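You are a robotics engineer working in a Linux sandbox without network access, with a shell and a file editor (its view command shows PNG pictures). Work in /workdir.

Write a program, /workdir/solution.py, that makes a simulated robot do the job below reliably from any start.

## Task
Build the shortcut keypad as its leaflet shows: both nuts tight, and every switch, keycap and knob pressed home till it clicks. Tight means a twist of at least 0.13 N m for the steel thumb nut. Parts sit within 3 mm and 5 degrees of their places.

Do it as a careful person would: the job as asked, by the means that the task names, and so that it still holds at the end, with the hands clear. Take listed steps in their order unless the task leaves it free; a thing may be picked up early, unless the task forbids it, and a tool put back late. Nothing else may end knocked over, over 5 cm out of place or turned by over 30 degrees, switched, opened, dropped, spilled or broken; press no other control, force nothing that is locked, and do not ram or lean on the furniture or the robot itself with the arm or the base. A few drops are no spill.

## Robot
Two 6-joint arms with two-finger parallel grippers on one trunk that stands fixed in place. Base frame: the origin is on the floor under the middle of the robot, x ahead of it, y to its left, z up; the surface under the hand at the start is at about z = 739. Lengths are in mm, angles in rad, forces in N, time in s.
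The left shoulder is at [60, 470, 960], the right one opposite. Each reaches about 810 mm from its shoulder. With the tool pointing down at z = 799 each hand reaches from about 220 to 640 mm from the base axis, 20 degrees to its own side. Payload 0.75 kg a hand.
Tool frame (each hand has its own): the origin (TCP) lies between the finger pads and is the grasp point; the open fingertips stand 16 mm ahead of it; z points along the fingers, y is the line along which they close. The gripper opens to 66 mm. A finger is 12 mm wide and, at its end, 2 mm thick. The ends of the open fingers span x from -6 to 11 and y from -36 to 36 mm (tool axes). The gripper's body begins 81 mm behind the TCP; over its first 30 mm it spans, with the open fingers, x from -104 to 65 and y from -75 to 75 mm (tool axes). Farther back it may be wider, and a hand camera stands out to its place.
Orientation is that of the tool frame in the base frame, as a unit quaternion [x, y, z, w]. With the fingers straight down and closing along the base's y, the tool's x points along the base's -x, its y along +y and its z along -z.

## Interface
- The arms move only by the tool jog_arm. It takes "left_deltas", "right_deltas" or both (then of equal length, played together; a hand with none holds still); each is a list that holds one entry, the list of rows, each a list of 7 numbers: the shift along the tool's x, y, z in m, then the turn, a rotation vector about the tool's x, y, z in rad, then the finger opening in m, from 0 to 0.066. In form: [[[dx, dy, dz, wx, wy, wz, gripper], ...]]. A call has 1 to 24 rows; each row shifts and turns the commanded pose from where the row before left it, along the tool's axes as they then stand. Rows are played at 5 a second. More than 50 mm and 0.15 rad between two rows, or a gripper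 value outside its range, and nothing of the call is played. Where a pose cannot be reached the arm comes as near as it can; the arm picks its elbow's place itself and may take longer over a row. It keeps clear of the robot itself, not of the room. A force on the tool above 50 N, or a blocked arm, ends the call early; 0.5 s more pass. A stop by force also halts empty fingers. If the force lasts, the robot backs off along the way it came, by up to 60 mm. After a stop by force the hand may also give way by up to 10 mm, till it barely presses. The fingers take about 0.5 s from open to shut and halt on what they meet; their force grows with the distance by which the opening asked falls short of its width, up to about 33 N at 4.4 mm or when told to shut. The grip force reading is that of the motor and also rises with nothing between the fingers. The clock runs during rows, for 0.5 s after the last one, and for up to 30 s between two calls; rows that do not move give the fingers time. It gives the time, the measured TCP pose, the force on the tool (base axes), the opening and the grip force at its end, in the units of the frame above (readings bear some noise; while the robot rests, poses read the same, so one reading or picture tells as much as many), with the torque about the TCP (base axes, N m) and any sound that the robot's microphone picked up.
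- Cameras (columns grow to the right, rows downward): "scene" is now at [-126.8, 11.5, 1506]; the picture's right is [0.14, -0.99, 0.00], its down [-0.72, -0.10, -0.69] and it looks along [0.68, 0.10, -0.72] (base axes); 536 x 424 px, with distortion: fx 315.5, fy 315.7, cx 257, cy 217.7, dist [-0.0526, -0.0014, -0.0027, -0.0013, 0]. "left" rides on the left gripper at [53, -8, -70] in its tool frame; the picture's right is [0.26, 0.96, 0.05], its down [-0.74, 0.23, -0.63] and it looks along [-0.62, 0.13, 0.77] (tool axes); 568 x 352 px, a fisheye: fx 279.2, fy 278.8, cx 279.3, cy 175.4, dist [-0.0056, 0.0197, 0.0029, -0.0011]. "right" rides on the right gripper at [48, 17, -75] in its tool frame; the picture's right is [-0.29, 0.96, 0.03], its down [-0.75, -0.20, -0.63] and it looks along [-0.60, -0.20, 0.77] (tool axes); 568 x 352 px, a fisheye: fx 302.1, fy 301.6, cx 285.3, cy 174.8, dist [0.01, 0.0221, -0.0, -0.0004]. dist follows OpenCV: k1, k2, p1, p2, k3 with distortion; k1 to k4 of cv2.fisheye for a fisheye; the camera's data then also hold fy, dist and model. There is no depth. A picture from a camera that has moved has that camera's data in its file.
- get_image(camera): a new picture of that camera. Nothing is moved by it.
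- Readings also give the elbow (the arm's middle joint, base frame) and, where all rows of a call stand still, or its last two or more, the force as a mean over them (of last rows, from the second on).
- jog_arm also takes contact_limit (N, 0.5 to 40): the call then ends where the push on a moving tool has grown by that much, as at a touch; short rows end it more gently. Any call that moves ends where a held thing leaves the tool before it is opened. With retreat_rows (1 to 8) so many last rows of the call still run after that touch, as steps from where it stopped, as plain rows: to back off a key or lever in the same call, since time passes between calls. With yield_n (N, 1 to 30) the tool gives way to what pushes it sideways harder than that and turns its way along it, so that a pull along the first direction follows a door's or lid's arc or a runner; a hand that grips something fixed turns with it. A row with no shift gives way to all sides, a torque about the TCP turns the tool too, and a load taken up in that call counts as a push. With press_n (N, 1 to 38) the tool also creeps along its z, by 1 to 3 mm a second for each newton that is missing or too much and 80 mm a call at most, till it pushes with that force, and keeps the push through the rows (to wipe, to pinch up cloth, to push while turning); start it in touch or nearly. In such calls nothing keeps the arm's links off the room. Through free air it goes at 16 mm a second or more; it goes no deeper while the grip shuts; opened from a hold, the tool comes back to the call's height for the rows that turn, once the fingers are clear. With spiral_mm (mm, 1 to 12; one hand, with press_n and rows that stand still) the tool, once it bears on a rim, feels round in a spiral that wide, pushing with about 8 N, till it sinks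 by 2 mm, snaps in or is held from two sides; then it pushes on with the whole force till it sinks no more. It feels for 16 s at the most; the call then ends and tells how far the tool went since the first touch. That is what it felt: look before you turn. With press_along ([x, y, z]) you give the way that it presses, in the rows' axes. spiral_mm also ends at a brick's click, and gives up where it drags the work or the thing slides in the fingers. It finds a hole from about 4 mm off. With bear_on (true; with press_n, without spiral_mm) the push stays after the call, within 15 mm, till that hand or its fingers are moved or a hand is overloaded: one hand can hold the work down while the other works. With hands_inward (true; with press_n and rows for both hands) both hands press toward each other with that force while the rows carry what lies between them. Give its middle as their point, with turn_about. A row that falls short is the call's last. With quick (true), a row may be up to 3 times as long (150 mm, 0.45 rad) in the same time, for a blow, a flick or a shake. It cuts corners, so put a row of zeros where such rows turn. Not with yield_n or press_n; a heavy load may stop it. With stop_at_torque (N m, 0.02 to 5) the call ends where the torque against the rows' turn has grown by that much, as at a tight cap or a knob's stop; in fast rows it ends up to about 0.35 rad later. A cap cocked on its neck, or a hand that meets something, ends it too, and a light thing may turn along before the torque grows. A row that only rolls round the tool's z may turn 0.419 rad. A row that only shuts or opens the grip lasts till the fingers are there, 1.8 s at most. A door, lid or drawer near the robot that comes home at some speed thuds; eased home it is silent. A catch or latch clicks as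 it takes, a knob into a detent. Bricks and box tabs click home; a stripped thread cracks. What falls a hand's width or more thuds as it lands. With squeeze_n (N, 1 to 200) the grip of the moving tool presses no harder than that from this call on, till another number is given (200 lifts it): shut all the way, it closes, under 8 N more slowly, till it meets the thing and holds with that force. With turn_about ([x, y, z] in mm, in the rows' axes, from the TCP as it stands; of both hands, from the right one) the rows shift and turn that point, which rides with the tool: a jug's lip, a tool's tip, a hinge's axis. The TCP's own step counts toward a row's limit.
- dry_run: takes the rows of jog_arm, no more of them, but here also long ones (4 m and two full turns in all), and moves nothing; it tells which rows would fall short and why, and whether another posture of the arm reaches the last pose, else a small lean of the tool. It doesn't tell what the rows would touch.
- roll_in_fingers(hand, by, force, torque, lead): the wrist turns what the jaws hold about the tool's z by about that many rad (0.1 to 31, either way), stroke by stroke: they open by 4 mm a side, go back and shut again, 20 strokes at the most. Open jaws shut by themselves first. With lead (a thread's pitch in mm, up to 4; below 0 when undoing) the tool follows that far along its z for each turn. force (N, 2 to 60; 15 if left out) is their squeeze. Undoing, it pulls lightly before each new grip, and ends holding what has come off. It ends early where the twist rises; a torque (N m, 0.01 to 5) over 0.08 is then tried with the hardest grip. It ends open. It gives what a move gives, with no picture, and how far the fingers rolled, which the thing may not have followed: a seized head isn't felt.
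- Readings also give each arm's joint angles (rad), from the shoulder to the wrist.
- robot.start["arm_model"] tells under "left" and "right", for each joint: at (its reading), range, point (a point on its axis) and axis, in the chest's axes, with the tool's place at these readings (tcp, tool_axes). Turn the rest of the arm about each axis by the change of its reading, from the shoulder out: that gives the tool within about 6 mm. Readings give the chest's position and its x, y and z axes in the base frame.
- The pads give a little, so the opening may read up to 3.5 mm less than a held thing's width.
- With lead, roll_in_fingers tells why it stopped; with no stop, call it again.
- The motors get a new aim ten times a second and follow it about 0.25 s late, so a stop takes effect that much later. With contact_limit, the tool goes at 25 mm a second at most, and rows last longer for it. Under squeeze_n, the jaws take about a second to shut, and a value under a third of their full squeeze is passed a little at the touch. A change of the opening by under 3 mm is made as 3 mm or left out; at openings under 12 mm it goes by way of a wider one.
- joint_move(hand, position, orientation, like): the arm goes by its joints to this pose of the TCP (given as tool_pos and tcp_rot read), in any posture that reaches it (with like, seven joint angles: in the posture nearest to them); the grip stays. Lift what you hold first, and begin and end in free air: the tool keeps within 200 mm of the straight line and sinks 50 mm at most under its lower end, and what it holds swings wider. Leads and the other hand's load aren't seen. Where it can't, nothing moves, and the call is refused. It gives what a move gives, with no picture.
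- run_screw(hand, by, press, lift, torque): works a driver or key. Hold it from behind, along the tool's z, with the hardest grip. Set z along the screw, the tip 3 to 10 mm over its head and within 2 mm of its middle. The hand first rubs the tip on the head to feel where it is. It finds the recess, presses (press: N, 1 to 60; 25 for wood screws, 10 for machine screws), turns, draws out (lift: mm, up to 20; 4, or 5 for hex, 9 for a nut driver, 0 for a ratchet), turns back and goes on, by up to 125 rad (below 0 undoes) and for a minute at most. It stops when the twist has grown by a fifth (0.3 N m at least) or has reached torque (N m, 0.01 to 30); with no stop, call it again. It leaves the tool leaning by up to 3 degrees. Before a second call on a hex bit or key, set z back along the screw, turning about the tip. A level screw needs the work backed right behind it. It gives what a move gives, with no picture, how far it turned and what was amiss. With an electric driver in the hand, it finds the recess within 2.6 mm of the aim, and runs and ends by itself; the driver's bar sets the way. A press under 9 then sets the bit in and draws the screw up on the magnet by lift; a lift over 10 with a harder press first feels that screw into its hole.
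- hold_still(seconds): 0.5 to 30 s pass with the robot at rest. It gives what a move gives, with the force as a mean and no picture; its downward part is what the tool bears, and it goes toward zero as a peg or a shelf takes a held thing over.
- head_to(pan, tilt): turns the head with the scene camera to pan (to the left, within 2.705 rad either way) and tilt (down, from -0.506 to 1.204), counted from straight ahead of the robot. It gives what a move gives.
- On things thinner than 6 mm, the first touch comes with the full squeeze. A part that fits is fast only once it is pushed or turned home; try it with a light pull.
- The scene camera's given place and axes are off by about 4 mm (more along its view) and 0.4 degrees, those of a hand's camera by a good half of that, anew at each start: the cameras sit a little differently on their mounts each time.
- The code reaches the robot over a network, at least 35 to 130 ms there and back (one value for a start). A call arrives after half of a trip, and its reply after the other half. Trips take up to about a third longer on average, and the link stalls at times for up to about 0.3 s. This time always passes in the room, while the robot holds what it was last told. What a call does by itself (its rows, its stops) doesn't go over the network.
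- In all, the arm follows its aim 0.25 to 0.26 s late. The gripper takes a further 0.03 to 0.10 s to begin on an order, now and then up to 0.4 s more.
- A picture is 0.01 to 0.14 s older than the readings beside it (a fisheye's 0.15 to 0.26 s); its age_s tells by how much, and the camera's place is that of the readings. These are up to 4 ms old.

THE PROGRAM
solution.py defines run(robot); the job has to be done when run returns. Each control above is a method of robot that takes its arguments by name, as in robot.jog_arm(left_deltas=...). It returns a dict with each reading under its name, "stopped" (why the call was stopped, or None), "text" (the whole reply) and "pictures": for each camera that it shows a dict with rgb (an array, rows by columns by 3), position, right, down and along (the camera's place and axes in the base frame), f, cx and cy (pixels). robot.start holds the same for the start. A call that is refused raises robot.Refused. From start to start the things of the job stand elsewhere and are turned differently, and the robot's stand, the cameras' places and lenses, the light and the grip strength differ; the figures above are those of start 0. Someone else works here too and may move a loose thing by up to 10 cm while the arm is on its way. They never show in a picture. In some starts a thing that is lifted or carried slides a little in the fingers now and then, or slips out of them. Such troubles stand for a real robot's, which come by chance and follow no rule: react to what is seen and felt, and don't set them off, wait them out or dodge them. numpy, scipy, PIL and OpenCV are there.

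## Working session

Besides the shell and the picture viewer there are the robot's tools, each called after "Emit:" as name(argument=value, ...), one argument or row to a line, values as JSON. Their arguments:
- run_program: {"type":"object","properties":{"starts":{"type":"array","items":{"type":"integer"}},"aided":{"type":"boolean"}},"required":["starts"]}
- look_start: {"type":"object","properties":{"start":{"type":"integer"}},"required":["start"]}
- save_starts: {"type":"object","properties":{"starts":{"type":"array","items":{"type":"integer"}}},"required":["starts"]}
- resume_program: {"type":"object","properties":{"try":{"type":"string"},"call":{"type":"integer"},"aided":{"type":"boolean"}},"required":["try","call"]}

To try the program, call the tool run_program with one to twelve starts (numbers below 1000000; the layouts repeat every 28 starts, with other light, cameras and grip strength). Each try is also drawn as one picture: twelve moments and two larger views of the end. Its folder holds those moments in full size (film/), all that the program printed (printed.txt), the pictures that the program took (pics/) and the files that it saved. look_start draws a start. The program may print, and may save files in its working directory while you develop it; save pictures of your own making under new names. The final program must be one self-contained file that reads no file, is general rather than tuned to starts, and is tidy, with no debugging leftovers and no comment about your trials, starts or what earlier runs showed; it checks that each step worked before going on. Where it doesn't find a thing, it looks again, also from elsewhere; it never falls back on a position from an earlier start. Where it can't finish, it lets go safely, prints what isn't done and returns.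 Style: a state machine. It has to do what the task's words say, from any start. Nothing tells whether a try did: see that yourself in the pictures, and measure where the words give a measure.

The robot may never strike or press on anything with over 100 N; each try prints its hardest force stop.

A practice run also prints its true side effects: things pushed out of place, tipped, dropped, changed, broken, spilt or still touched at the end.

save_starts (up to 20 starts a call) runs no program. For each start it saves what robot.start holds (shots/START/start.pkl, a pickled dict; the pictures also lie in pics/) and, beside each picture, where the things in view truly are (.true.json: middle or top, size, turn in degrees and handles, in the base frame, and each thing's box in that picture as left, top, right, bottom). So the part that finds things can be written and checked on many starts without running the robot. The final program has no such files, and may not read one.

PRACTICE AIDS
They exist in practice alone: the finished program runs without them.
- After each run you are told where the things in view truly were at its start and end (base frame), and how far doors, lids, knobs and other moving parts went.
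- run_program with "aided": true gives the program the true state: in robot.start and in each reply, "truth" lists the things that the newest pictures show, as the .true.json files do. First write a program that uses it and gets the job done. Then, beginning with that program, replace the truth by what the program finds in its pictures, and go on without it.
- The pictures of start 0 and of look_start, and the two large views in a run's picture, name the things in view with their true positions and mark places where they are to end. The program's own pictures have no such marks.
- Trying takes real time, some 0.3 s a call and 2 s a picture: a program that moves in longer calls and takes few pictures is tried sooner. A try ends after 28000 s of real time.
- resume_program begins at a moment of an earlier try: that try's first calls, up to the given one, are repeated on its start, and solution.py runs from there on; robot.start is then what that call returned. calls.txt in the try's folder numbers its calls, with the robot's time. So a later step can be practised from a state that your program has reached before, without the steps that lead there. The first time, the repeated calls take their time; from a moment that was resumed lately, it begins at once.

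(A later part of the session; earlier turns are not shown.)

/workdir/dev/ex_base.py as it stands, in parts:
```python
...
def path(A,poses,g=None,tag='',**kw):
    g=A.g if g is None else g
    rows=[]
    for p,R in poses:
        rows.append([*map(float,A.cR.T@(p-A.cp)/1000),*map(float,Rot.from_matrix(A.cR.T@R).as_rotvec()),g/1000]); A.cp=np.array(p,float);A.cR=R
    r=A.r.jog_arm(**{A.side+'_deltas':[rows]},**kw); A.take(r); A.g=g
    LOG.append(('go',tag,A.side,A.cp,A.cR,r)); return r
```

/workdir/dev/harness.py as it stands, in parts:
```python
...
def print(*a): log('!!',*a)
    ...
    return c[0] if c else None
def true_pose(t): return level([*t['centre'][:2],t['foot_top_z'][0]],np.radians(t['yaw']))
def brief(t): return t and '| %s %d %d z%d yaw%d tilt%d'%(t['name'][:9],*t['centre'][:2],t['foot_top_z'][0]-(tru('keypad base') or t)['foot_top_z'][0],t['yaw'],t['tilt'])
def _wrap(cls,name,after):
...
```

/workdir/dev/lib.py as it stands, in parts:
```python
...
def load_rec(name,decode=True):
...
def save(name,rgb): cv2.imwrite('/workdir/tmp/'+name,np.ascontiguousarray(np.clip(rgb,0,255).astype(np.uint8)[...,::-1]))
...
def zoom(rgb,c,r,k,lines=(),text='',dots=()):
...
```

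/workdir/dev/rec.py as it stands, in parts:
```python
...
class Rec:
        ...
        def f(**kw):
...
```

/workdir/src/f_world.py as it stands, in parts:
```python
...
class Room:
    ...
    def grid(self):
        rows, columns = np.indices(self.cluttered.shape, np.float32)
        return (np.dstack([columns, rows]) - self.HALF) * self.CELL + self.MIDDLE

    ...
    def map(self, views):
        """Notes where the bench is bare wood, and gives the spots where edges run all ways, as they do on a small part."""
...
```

```bash
cd /workdir && for s in 29 31 32 37; do echo == $s; sed -n '/CARRY/,$p' runs/040_start$s/out.txt | cut -c1-150 | sed 's/  */ /g' | head -22; done
```

```text
== 29
103 t168 CARRY circuit board cpu28
104 t171 move left [467. 29. 802.] miss [ 2.1 -2.2 3.6]
105 t171 at [ -2.3 -36.3 46.6 -0.3 0.6 0.1] [ -2.3 -37.1 47.5] [ -2.3 -36.6 45.6] | keypad ci 457 -3 z44 yaw-85 tilt1
107 t173 at [ 0.3 0.2 44.7 -0.4 -0.4 -0.2] [ 0.3 0.6 43.9] [ 0.3 -0.1 45.4] | keypad ci 493 -3 z42 yaw-85 tilt1
107 t173 THREAD circuit board cpu28
109 t175 at [-0.1 0.4 37.3 -0.1 1. -0.1] [-0. 0.6 39. ] [-0.1 0.2 35.6] | keypad ci 493 -2 z33 yaw-85 tilt2
111 t180 fit keypad s0.09 v0.05 m0.1 [ 0. 0.1 0. 0. -0. -0. ]
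111 t180 at [-1.2 -2.6 23. -0.9 1.2 0.1] [-1.3 -2.8 24.8] [-1.3 -2.5 20.7] | keypad ci 490 -1 z21 yaw-85 tilt1
115 t185 fit keypad s0.48 v0.53 m2.4 [ 0. -1.3 -0.2 -0.1 0. -0.1]
115 t185 fit keypad s0.49 v0.53 m1.8 [-0. -1.4 -0.2 -0.1 0. -0.2]
116 t185 !! circuit board: it does not lie flat
116 t185 RECOVER circuit board cpu28
123 t196 fit keypad s0.42 v0.96 m2.5 [ 1.6 2.1 0.1 0.1 -0.1 -0.1]
123 t196 fit keypad s0.43 v0.96 m0.9 [ 1.8 2.3 -0.3 -0. -0. -0.2]
123 t196 fit keypad s0.43 v0.96 m0.4 [ 1.8 2.3 -0.3 -0. -0. -0.1]
125 t200 fit keypad s0.31 v0.97 m1.1 [-40. 0.9 -0.1 -0. -0. 0.7]
125 t200 fit keypad s0.31 v0.97 m1.1 [-40. 0.9 -0.1 -0. -0. 0.7]
125 t200 fit keypad s0.31 v0.97 m0.8 [-40.1 0.9 -0.1 -0. -0. 0.7]
127 t205 fit keypad s0.40 v0.92 m0.1 [ 1.3 2.7 -0. -0. -0. 0.1]
127 t205 fit keypad s0.40 v0.92 m0.1 [ 1.3 2.7 -0. -0. -0. 0. ]
127 t205 fit keypad s0.40 v0.92 m0.1 [ 1.3 2.7 -0. -0. -0. 0.1]
127 t205 !! circuit board: a big part is not to be found
== 31
106 t174 CARRY circuit board cpu31
108 t182 move left [487. -7. 791.] miss [ 5.6 -7.4 -1.6]
109 t182 at [ 8.7 -29. 52.6 -1.4 0.4 -1.5] [ 9.6 -28.1 53. ] [ 9.6 -33.4 51.6] | keypad ci 497 -33 z49 yaw94 tilt1
111 t184 at [-0.7 -0.8 43.7 -0.1 0.1 -0.1] [-0.7 -0.6 43.9] [-0.7 -1. 43.5] | keypad ci 470 -46 z41 yaw96 tilt1
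111 t184 THREAD circuit board cpu31
118 t191 unsettled [ 1.75 -0.39 3.31 -0.01]
119 t191 at [ 0.9 1. 32.2 0.1 0.8 0.4] [ 0.9 0.4 33.5] [ 0.9 1.8 30.9] | keypad ci 469 -44 z29 yaw96 tilt1
121 t196 fit keypad s0.04 v0.04 m0.1 [-0. 0. -0. 0. -0. -0.]
121 t196 at [ 2.1 2.1 22.7 0.6 -0.2 0.4] [ 2.1 1.6 22.4] [ 2.1 2.9 23.2] | keypad ci 467 -43 z20 yaw96 tilt1
124 t200 move left [453. -12. 822.] miss [-1.8 -0.3 -5.2]
125 t200 fit keypad s0.50 v0.48 m1.3 [ 0.2 0.3 -0.2 0. -0. 0.2]
126 t200 fit board s0.51 v0.46 m3.0 [ 0.1 0.4 4.5 -0.7 0.4 0.2]
126 t200 !! circuit board: it does not lie flat
126 t200 RECOVER circuit board cpu32
132 t213 move right [439. -53. 905.] miss [ 4. -0.8 0.5]
133 t213 FIND circuit board cpu32
135 t214 PLAN right direct lean 0.19 at [459. -85. 767.] hind 3.50
135 t214 PICK circuit board cpu32
137 t218 fit board s0.69 v0.70 m4.3 [-2. 0.9 -2.8 0.1 0.1 0.1]
145 t225 gap 9.2
146 t227 CARRY circuit board cpu32
147 t229 move right [495. -80. 791.] miss [3.2 2.8 5.3]
== 32
121 t200 CARRY circuit board cpu25
124 t209 at [ 2.5 -34. 48.5 -0.7 -0.5 -0.1] [ 2.6 -34.4 47.5] [ 2.5 -34.8 49.1] | keypad ci 423 -28 z45 yaw-90 tilt1
126 t211 fit keypad s0.43 v0.29 m1.3 [ 0.3 -0.3 -0. -0. -0. 0. ]
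126 t211 fit keypad s0.39 v0.29 m1.4 [ 0.8 -0.3 -0. 0. -0. 0. ]
126 t211 fit keypad s0.32 v0.29 m1.3 [ 4.5 -0.3 0.1 -0. 0. -0. ]
126 t211 !! circuit board: the keypad is not where it was
126 t211 RECOVER circuit board cpu25
129 t215 CARRY circuit board cpu25
131 t217 at [ -0.2 -34.4 49. -0.1 -0.2 0.1] [ -0.2 -35.2 48.6] [ -0.2 -34.8 49.3] | keypad ci 422 -25 z47 yaw-90 tilt0
133 t219 fit keypad s0.60 v0.28 m3.6 [ 0. -1.3 -0. -0.1 -0. -0.1]
133 t219 at [ 0. 1.4 43.2 0.3 -0.2 0. ] [ 0. 1.3 43. ] [ 0. 1.5 43.6] | keypad ci 457 -26 z41 yaw-90 tilt0
133 t219 THREAD circuit board cpu26
138 t223 at [-0.2 0.2 36.2 0.5 1.3 0.1] [-0.2 -0. 38.5] [-0.3 0.3 34.1] | keypad ci 455 -26 z32 yaw-90 tilt1
140 t228 fit board s0.58 v0.66 m3.2 [-0. -0.2 0.9 0.5 1.9 0.2]
140 t228 fit keypad s0.27 v0.30 m0.5 [ 0. -0. 0.1 0. 0.1 0. ]
140 t228 fit keypad s0.40 v0.28 m2.8 [ 0.3 -0.8 0. 0. 0. -0.7]
140 t228 fit keypad s0.38 v0.27 m0.9 [ 2.7 -0.7 -0.1 -0. -0. -1. ]
140 t228 !! circuit board: the keypad is not where it was
140 t228 RECOVER circuit board cpu26
143 t232 CARRY circuit board cpu26
145 t234 at [ 0.2 -34.8 49.3 0.1 -0. 1.4] [ -0. -37.9 49.3] [ -0.1 -33. 49.4] | keypad ci 420 -25 z48 yaw-90 tilt0
147 t236 fit keypad s0.56 v0.28 m3.8 [ 0. -1.5 -0.1 -0.1 -0. -0.1]
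== 37
102 t167 CARRY circuit board cpu30
105 t175 at [ 1.2 -34.6 49.8 0.6 -0.2 0.1] [ 1.3 -37.3 49.5] [ 1.3 -36.8 50.2] | keypad ci 508 52 z44 yaw91 tilt1
107 t177 at [ 1.3 1.8 40.6 -0.1 -0.2 -0.2] [ 1.5 2.3 40.3] [ 1.5 1.5 40.8] | keypad ci 472 52 z36 yaw91 tilt1
107 t177 THREAD circuit board cpu30
114 t184 unsettled [-0.94 -0.18 -0.67 -0. ]
115 t184 at [ 0.5 -0.9 38.1 -0.1 1.7 0.1] [ 0.6 -1.2 41. ] [ 0.5 -0.7 35.2] | keypad ci 475 51 z32 yaw91 tilt1
117 t189 fit keypad s0.45 v0.15 m4.6 [ 0.2 0.6 -0.1 -0.1 -0. -0.2]
117 t189 fit keypad s0.94 v0.16 m2.8 [ 0.2 1.5 -0.1 0. -0. 0.2]
117 t189 at [ 2.6 -0.3 27. 0.8 1.2 0.1] [ 2.7 -0.5 29.3] [ 2.7 -0.1 25. ] | keypad ci 473 53 z22 yaw92 tilt2
119 t194 fit keypad s0.42 v0.14 m1.2 [-0. 0.2 -0. -0. -0. -0. ]
119 t194 fit keypad s0.89 v0.14 m2.6 [ 0. 1.3 -0. 0. 0. -0.4]
119 t194 at [ 3.8 0.4 22.7 1.2 0.8 0.2] [ 4.1 0.1 24.3] [ 4.1 0.7 21.5] | keypad ci 471 55 z18 yaw91 tilt2
123 t199 fit keypad s0.37 v0.77 m5.1 [-1.4 -1.8 -0.1 -0.3 0. 0. ]
123 t199 fit keypad s0.48 v0.76 m3.7 [-1.3 -2.3 -0.1 -0.1 0.1 -0.1]
124 t199 !! circuit board: it does not lie flat
124 t199 RECOVER circuit board cpu31
129 t208 move left [439. 56. 912.] miss [-1.3 1.7 -6.3]
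130 t208 FIND circuit board cpu31
132 t209 PLAN left direct lean 0.20 at [456. 75. 778.] hind 4.98
132 t209 PICK circuit board cpu31
139 t216 gap 9.2
140 t218 CARRY circuit board cpu31
```

```bash
cd /workdir && python3 dev/show.py 040_start32 2 1.3 124 126 133 140
```

```text
[124, 126, 133, 140]
```

View /workdir/tmp/m.png

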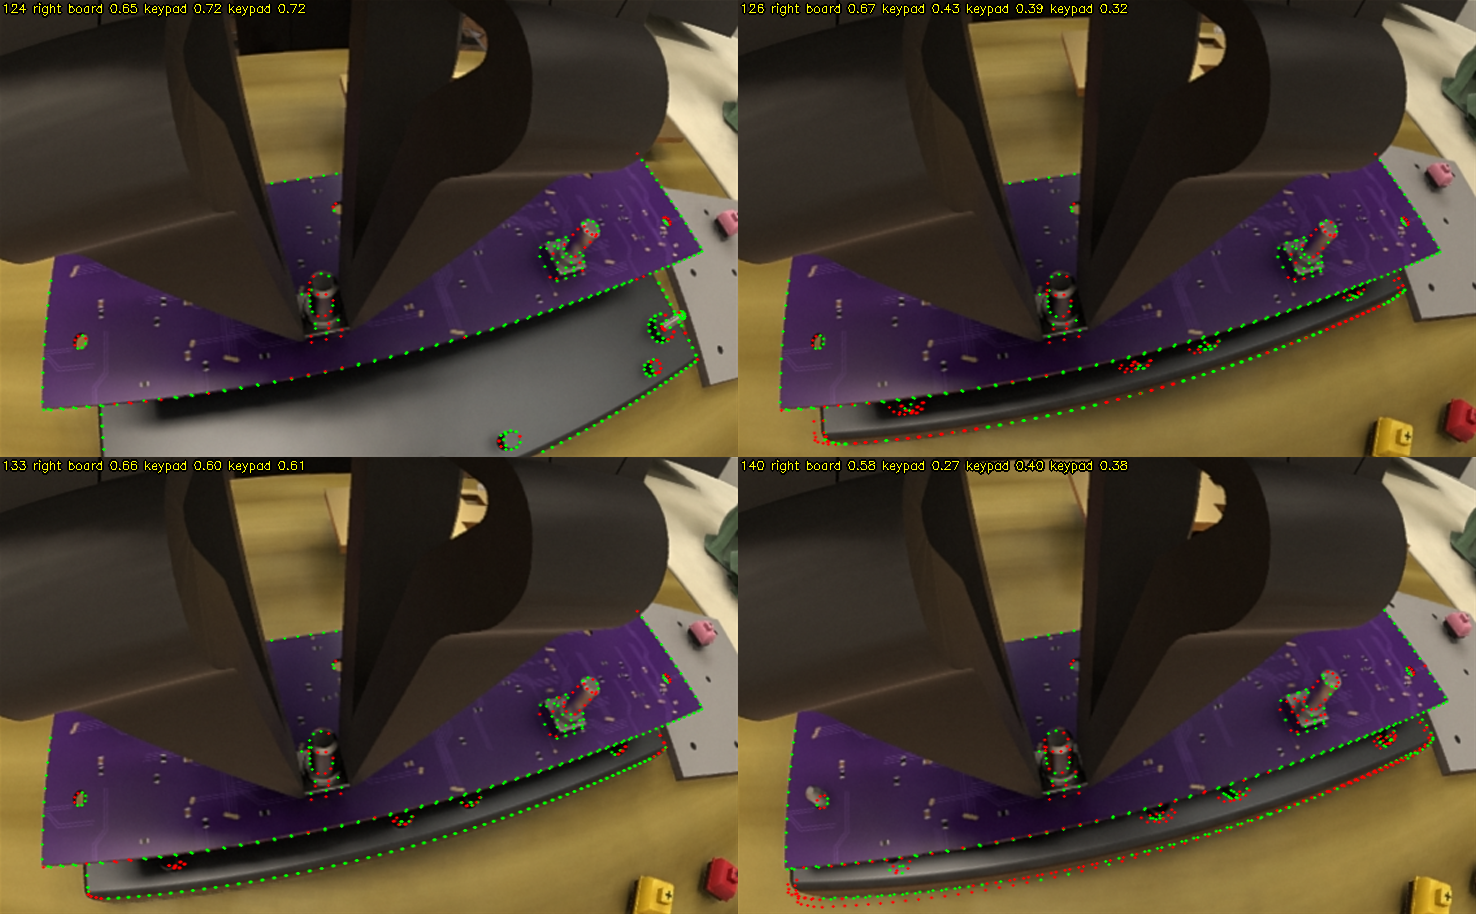

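```bash
cd /workdir && python3 dev/show.py 040_start32 2 4 130,310,95,42 126 133 140 138 plain && cp tmp/m.png tmp/m1.png && python3 dev/show.py 040_start32 2 4 130,310,95,42 126 133 140 138 && python3 -c "
import cv2,numpy as np
cv2.imwrite('/workdir/tmp/m.png',np.vstack([(cv2.imread('/workdir/tmp/m1.png')/255.)**0.6*255,cv2.imread('/workdir/tmp/m.png')]))"
```

```text
[126, 133, 138, 140]
[126, 133, 138, 140][ WARN:0@0.093] global loadsave.cpp:1063 imwrite_ Unsupported depth image for selected encoder is fallbacked to CV_8U.
```

View /workdir/tmp/m.png

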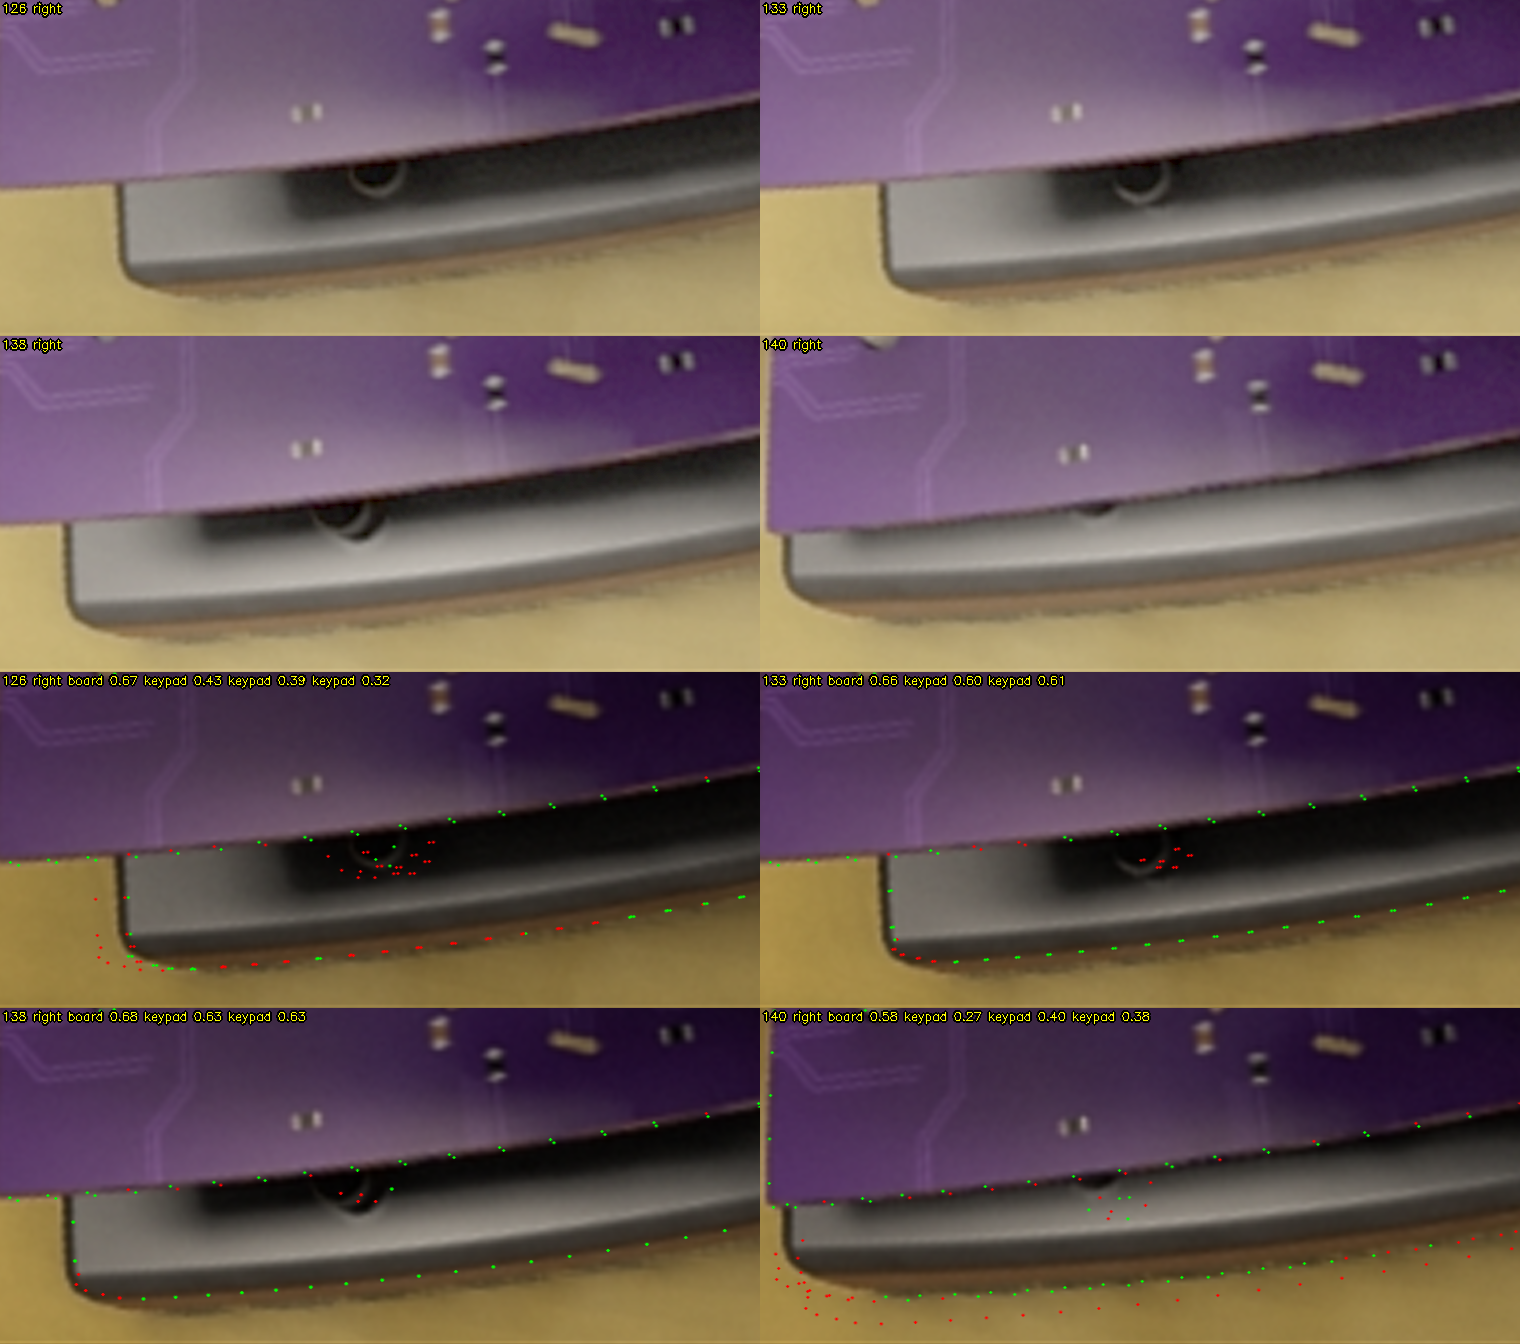

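```bash
cd /workdir && cat > tmp/b.py <<'E'
import sys; sys.path.insert(0,'dev')
from lib import *
ims=[]
for run in ('040_start31','040_start32'):
    P={};F=[]
    for name,kw,r in load_rec(run,False):
        if name=='get_image': P[r['n']]=r['pictures'][kw['camera']]['png']
        if name=='fit' and kw['name']=='keypad' and kw['n']<93 and kw['s']>0.5: F.append((kw['n'],kw['s'],r))
    F=list({f[0]:f for f in F}.values())
    F.sort(key=lambda f:-np.ptp(f[2][0],axis=0).max())
    for n,s,(u,h) in F[:3]:
        rgb=(cv2.imdecode(P[n],1)/255.)**0.65*255
        ims.append(zoom(rgb,(u.min(0)+u.max(0))/2,(190,85),2,text=f'{run} {n} {s:.2f}',dots=[(u[h>0.4],(0,255,0)),(u[h<=0.4],(255,0,0))]))
save('m.png',grid(ims,2))
E
python3 tmp/b.py; cat dev/geo.py
```

```text
exec(open('/workdir/dev/cal13.py').read().split("if __name__")[0])
import inspect
def defaults(f): return {k:v.default for k,v in inspect.signature(f).parameters.items()}
def fit_dims(fn,obs,free,par=None,iters=5,reach=(4,3,3,2,2,2,2)):
    """obs: list of [view, rel, priorcov, priorpose]"""
    par={**defaults(fn),**(par or {})}
    for it in range(iters):
        sh=fn(**par); dP=[]
        for k in free:
            for h in (1e-4,-1e-4):
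                s2=fn(**{**par,k:par[k]+h})
                if len(s2.points)==len(sh.points): break
            dP.append((s2.points-sh.points)/h)
        ish=Shape(sh.points,np.arange(len(sh.points)),sh.faces,sh.solids)
        A=np.eye(len(free))*0.3; b=np.zeros(len(free)); sup=[]
        for o in obs:
            v,rel,cov,pr=o; f=Fit(v,sh,rel,pr,cov,(3,2)); o[1]=rel=f.pose; sup.append(f.support)
            P,idx=ish.seen_from(inverse(rel)[:3,3]); px=v.pixels(apply(rel,P)); al=unit(v.pixels(apply(rel,P+0.2*sh.tangents[idx]))-px)
            R=reach[min(it,len(reach)-1)]
            ac,d,pl,shown=nearest_edges(v,px,al,R); w=pl*shown/(1+(d/(0.4*R))**2)**2*4
            J=derivative(lambda s:((v.pixels(apply(rel@small_pose(s),P))-px)*ac).sum(1),Fit.STEPS)[1]
            G=np.stack([((v.pixels(apply(rel,P+0.01*q[idx]))-px)*ac).sum(1)/0.01 for q in dP],1)
            M=np.linalg.solve((J.T*w)@J+np.linalg.inv(cov)*4,(J.T*w)@G)
            A+=(G.T*w)@G-(G.T*w)@J@M; b+=(G.T*w)@d
        x=np.linalg.solve(A,b)
        for k,e in zip(free,x): par[k]+=1.2*e
    sd=np.sqrt(np.diag(np.linalg.inv(A)))
    print(len(obs),'views support %.2f'%np.mean(sup),' '.join('%s=%.2f(%.2f)'%(k,par[k],e) for k,e in zip(free,sd)))
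    return par
def more_views(arms,est,th):
    a=arms['left']; V=[]
    LG=pickle.load(open('/workdir/runs/006_start0/log.pkl','rb'))
    for l in LG[1:]:
        for r in l:
            if isinstance(r,dict) and 'left' in r.get('pictures',{}):
                p=r['pictures']['left']
                if 'rgb' not in p: p['rgb']=cv2.imdecode(p['png'],1)
                T=camera_pose(p)@inverse(a.bracket); _,be,ro=a.chain.unfold(T); a.joints=np.array([-be,0.3,1.5,0,1.3,ro])
                a.note_picture(p); v=View(p,a); v.clear&=1-cv2.dilate(FM[0,'left'][0],np.ones((7,7))); v.i=100+len(V); V.append(v)
                for t in th.values():
                    f=t.fit(v)
                    if f.support>0.5 and f.in_view>0.3 and f.surprise<5: t.accept(v,f)
    return V
```

View /workdir/tmp/m.png

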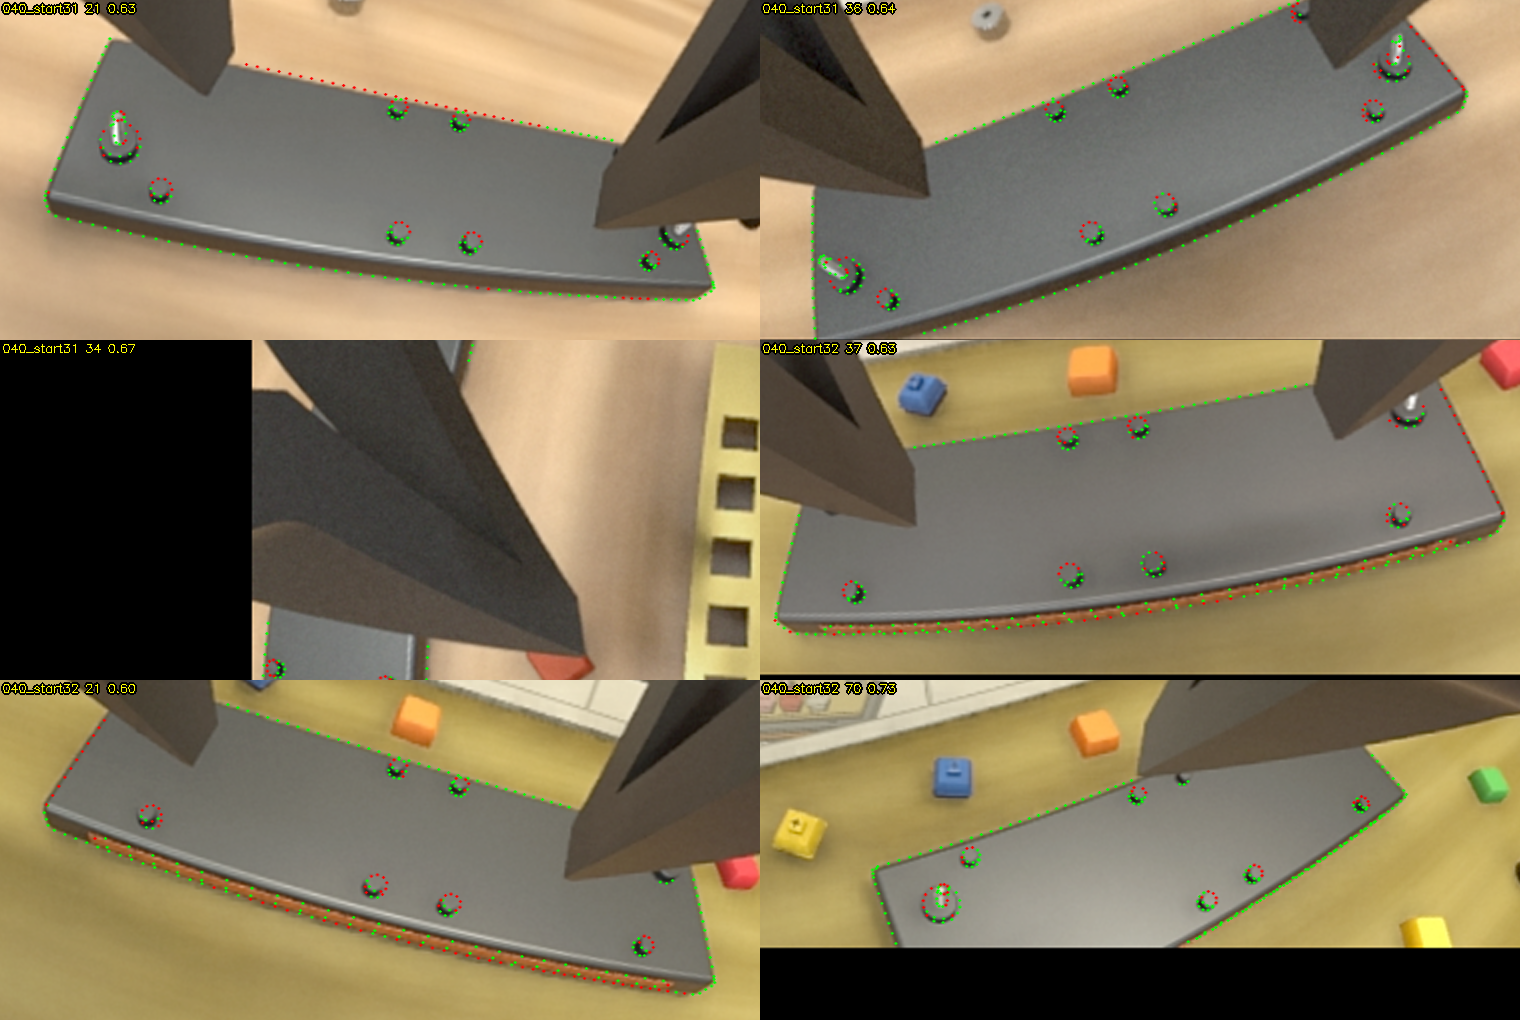

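```bash
cd /workdir && cat > dev/tr.py <<'E'
# usage: tr.py run name a-b : truth of a thing relative to the keypad base at each picture
import sys; sys.path.insert(0,'/workdir/dev')
from lib import *
run,nm,rg=sys.argv[1:4]; a,b=map(int,rg.split('-')); B=None; last=None
for name,kw,r in load_rec(run,False):
    if isinstance(r,dict) and r.get('truth'):
        B=next((t for t in r['truth'] if t['name']=='keypad base'),B)
        if a<=r['n']<=b:
            y=np.radians(B['yaw']); R=np.array([[np.cos(y),np.sin(y)],[-np.sin(y),np.cos(y)]])
            s=' | '.join('%s %s z%s yaw%d tilt%d'%(t['name'][:12],(R@np.subtract(t['centre'],B['centre'])[:2]).round(),np.subtract(t['foot_top_z'],B['foot_top_z'][0]),t['yaw']-B['yaw'],t['tilt']) for t in r['truth'] if nm in t['name'])
            if s!=last: print(r['n'],name[:3],'base',B['centre'],B['yaw'],B['tilt'],s)
            last=s
E
python3 dev/tr.py 040_start29 circuit 109-125; python3 dev/tr.py 040_start31 circuit 119-137; python3 dev/tr.py 040_start37 circuit 115-135
```

```text
109 get base [494.0, -1.0, 752.0] -85.0 0 keypad circu [ 1. -1.] z[33. 60.] yaw0 tilt2
110 jog base [490.0, -1.0, 752.0] -85.0 0 keypad circu [0. 0.] z[21. 44.] yaw0 tilt1
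112 jog base [492.0, -3.0, 752.0] -85.0 0 keypad circu [0. 1.] z[19. 41.] yaw0 tilt1
113 jog base [492.0, -3.0, 752.0] -85.0 0 keypad circu [0. 1.] z[19. 40.] yaw0 tilt0
119 get base [469.0, -45.0, 740.0] 96.0 0 keypad circu [ 1. -0.] z[29. 52.] yaw0 tilt1
120 jog base [468.0, -44.0, 740.0] 96.0 0 keypad circu [1. 1.] z[20. 42.] yaw0 tilt1
122 jog base [469.0, -45.0, 740.0] 96.0 0 keypad circu [-0. -1.] z[19. 41.] yaw0 tilt1
123 jog base [469.0, -45.0, 740.0] 96.0 0 keypad circu [-0. -1.] z[18. 38.] yaw0 tilt0
115 get base [474.0, 52.0, 751.0] 91.0 0 keypad circu [-1. -1.] z[32. 57.] yaw0 tilt1
116 jog base [472.0, 53.0, 751.0] 92.0 0 keypad circu [-0. -1.] z[22. 46.] yaw0 tilt2
118 jog base [471.0, 54.0, 751.0] 91.0 0 keypad circu [ 1. -0.] z[18. 41.] yaw0 tilt2
120 jog base [473.0, 51.0, 751.0] 91.0 0 keypad circu [-0. -1.] z[18. 37.] yaw0 tilt0
121 jog base [473.0, 51.0, 751.0] 91.0 0 keypad circu [0. 0.] z[18. 37.] yaw0 tilt0
```

```bash
cd /workdir && cat > tmp/b.py <<'E'
import sys; sys.path.insert(0,'dev')
from lib import *
for d in sorted(glob.glob('runs/0[1234]*/rec.pkl')):
    run=d.split('/')[1]
    if run[:3] in ('013','038','039'): continue
    try: rec=load_rec(run,False)
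    except Exception as e: continue
    T={}
    for n,kw,r in rec:
        if isinstance(r,dict):
            for t in r.get('truth') or []: T[t['name']]=t
    B=T.get('keypad base')
    if B: print(run,[(k[:10],*np.subtract(t['foot_top_z'],B['foot_top_z'][0]).tolist()) for k,t in T.items() if 'foot_top_z' in t and np.hypot(*np.subtract(t['centre'],B['centre'])[:2])<105 and t['foot_top_z'][1]>B['foot_top_z'][0]+22],B.get('size'))
E
python3 tmp/b.py
```

```text
011_start0 [('keypad bas', 0.0, 29.0)] [226.0, 65.0, 29.0]
012_start0 [('keypad bas', 0.0, 29.0)] [226.0, 65.0, 29.0]
014_start23 [('keypad bas', 0.0, 29.0)] [226.0, 65.0, 29.0]
015_start23 [('keypad bas', 0.0, 29.0)] [226.0, 65.0, 29.0]
016_start23 [('keypad bas', 0.0, 29.0), ('keypad cir', 83.0, 106.0)] [226.0, 65.0, 29.0]
017_start23 [('keypad bas', 0.0, 29.0)] [226.0, 65.0, 29.0]
020_start23 [('keypad bas', 0.0, 29.0), ('keypad cir', 22.0, 43.0)] [226.0, 65.0, 29.0]
022_start23 [('keypad bas', 0.0, 29.0), ('keypad cir', 18.0, 38.0)] [226.0, 65.0, 29.0]
023_start23 [('keypad bas', 0.0, 29.0), ('keypad cir', 18.0, 38.0), ('switch pla', 20.0, 25.0)] [226.0, 65.0, 29.0]
024_start23 [('keypad bas', 0.0, 29.0), ('keypad cir', 18.0, 38.0), ('switch pla', 20.0, 25.0)] [226.0, 65.0, 29.0]
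025_start23 [('keypad bas', 0.0, 29.0), ('keypad cir', 18.0, 38.0), ('switch pla', 20.0, 25.0), ('steel thum', 28.0, 38.0)] [226.0, 65.0, 29.0]
026_start23 [('keypad bas', 0.0, 29.0), ('keypad cir', 18.0, 38.0), ('switch pla', 20.0, 25.0), ('steel thum', 25.0, 35.0)] [226.0, 65.0, 29.0]
027_start23 [('keypad bas', 0.0, 30.0), ('keypad cir', 18.0, 39.0), ('switch pla', 20.0, 25.0), ('steel thum', 25.0, 35.0)] [226.0, 65.0, 29.0]
028_start23 [('keypad bas', 0.0, 29.0), ('keypad cir', 18.0, 39.0), ('switch pla', 20.0, 25.0), ('steel thum', 25.0, 34.0)] [226.0, 65.0, 29.0]
029_start23 [('keypad bas', 0.0, 29.0), ('keypad cir', 18.0, 39.0), ('switch pla', 20.0, 25.0), ('steel thum', 25.0, 35.0)] [226.0, 65.0, 29.0]
030_start23 [('keypad bas', 0.0, 29.0), ('keypad cir', 18.0, 39.0), ('switch pla', 20.0, 25.0), ('orange key', 17.0, 35.0)] [226.0, 65.0, 29.0]
031_start23 [('keypad bas', 0.0, 29.0), ('keypad cir', 18.0, 39.0), ('switch pla', 20.0, 25.0), ('steel thum', 25.0, 34.0), ('orange key', 17.0, 35.0), ('blue key s', 18.0, 36.0), ('red keycap', 31.0, 40.0)] [226.0, 65.0, 29.0]
032_start23 [('keypad bas', 0.0, 29.0), ('keypad cir', 18.0, 39.0), ('switch pla', 20.0, 25.0), ('steel thum', 25.0, 34.0), ('green key ', 17.0, 35.0), ('blue key s', 17.0, 35.0), ('red keycap', 31.0, 40.0), ('orange key', 17.0, 35.0), ('red key sw', 18.0, 36.0)] [226.0, 65.0, 29.0]
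033_start23 [('keypad bas', 0.0, 29.0), ('keypad cir', 18.0, 39.0), ('switch pla', 20.0, 25.0), ('green key ', 18.0, 36.0), ('red key sw', 18.0, 36.0), ('blue key s', 17.0, 35.0), ('red keycap', 31.0, 40.0), ('orange key', 17.0, 35.0)] [226.0, 65.0, 29.0]
034_start23 [('keypad bas', 0.0, 29.0), ('keypad cir', 18.0, 39.0), ('switch pla', 20.0, 25.0), ('steel thum', 25.0, 34.0), ('pink key s', 17.0, 38.0), ('green key ', 17.0, 35.0), ('red key sw', 18.0, 36.0), ('blue key s', 17.0, 35.0), ('red keycap', 31.0, 40.0), ('orange key', 17.0, 35.0)] [226.0, 65.0, 29.0]
035_start28 [('keypad bas', 0.0, 29.0)] [226.0, 65.0, 29.0]
035_start35 [('keypad bas', 0.0, 28.0)] [218.0, 63.0, 28.0]
040_start29 [('keypad bas', 0.0, 30.0), ('keypad cir', 19.0, 40.0)] [232.0, 67.0, 30.0]
040_start31 [('keypad bas', 0.0, 29.0), ('keypad cir', 0.0, 40.0), ('switch pla', 1.0, 27.0)] [222.0, 64.0, 28.0]
040_start32 [('keypad bas', 0.0, 30.0)] [231.0, 67.0, 30.0]
040_start37 [('keypad bas', 0.0, 28.0), ('keypad cir', 0.0, 37.0)] [220.0, 63.0, 28.0]
```

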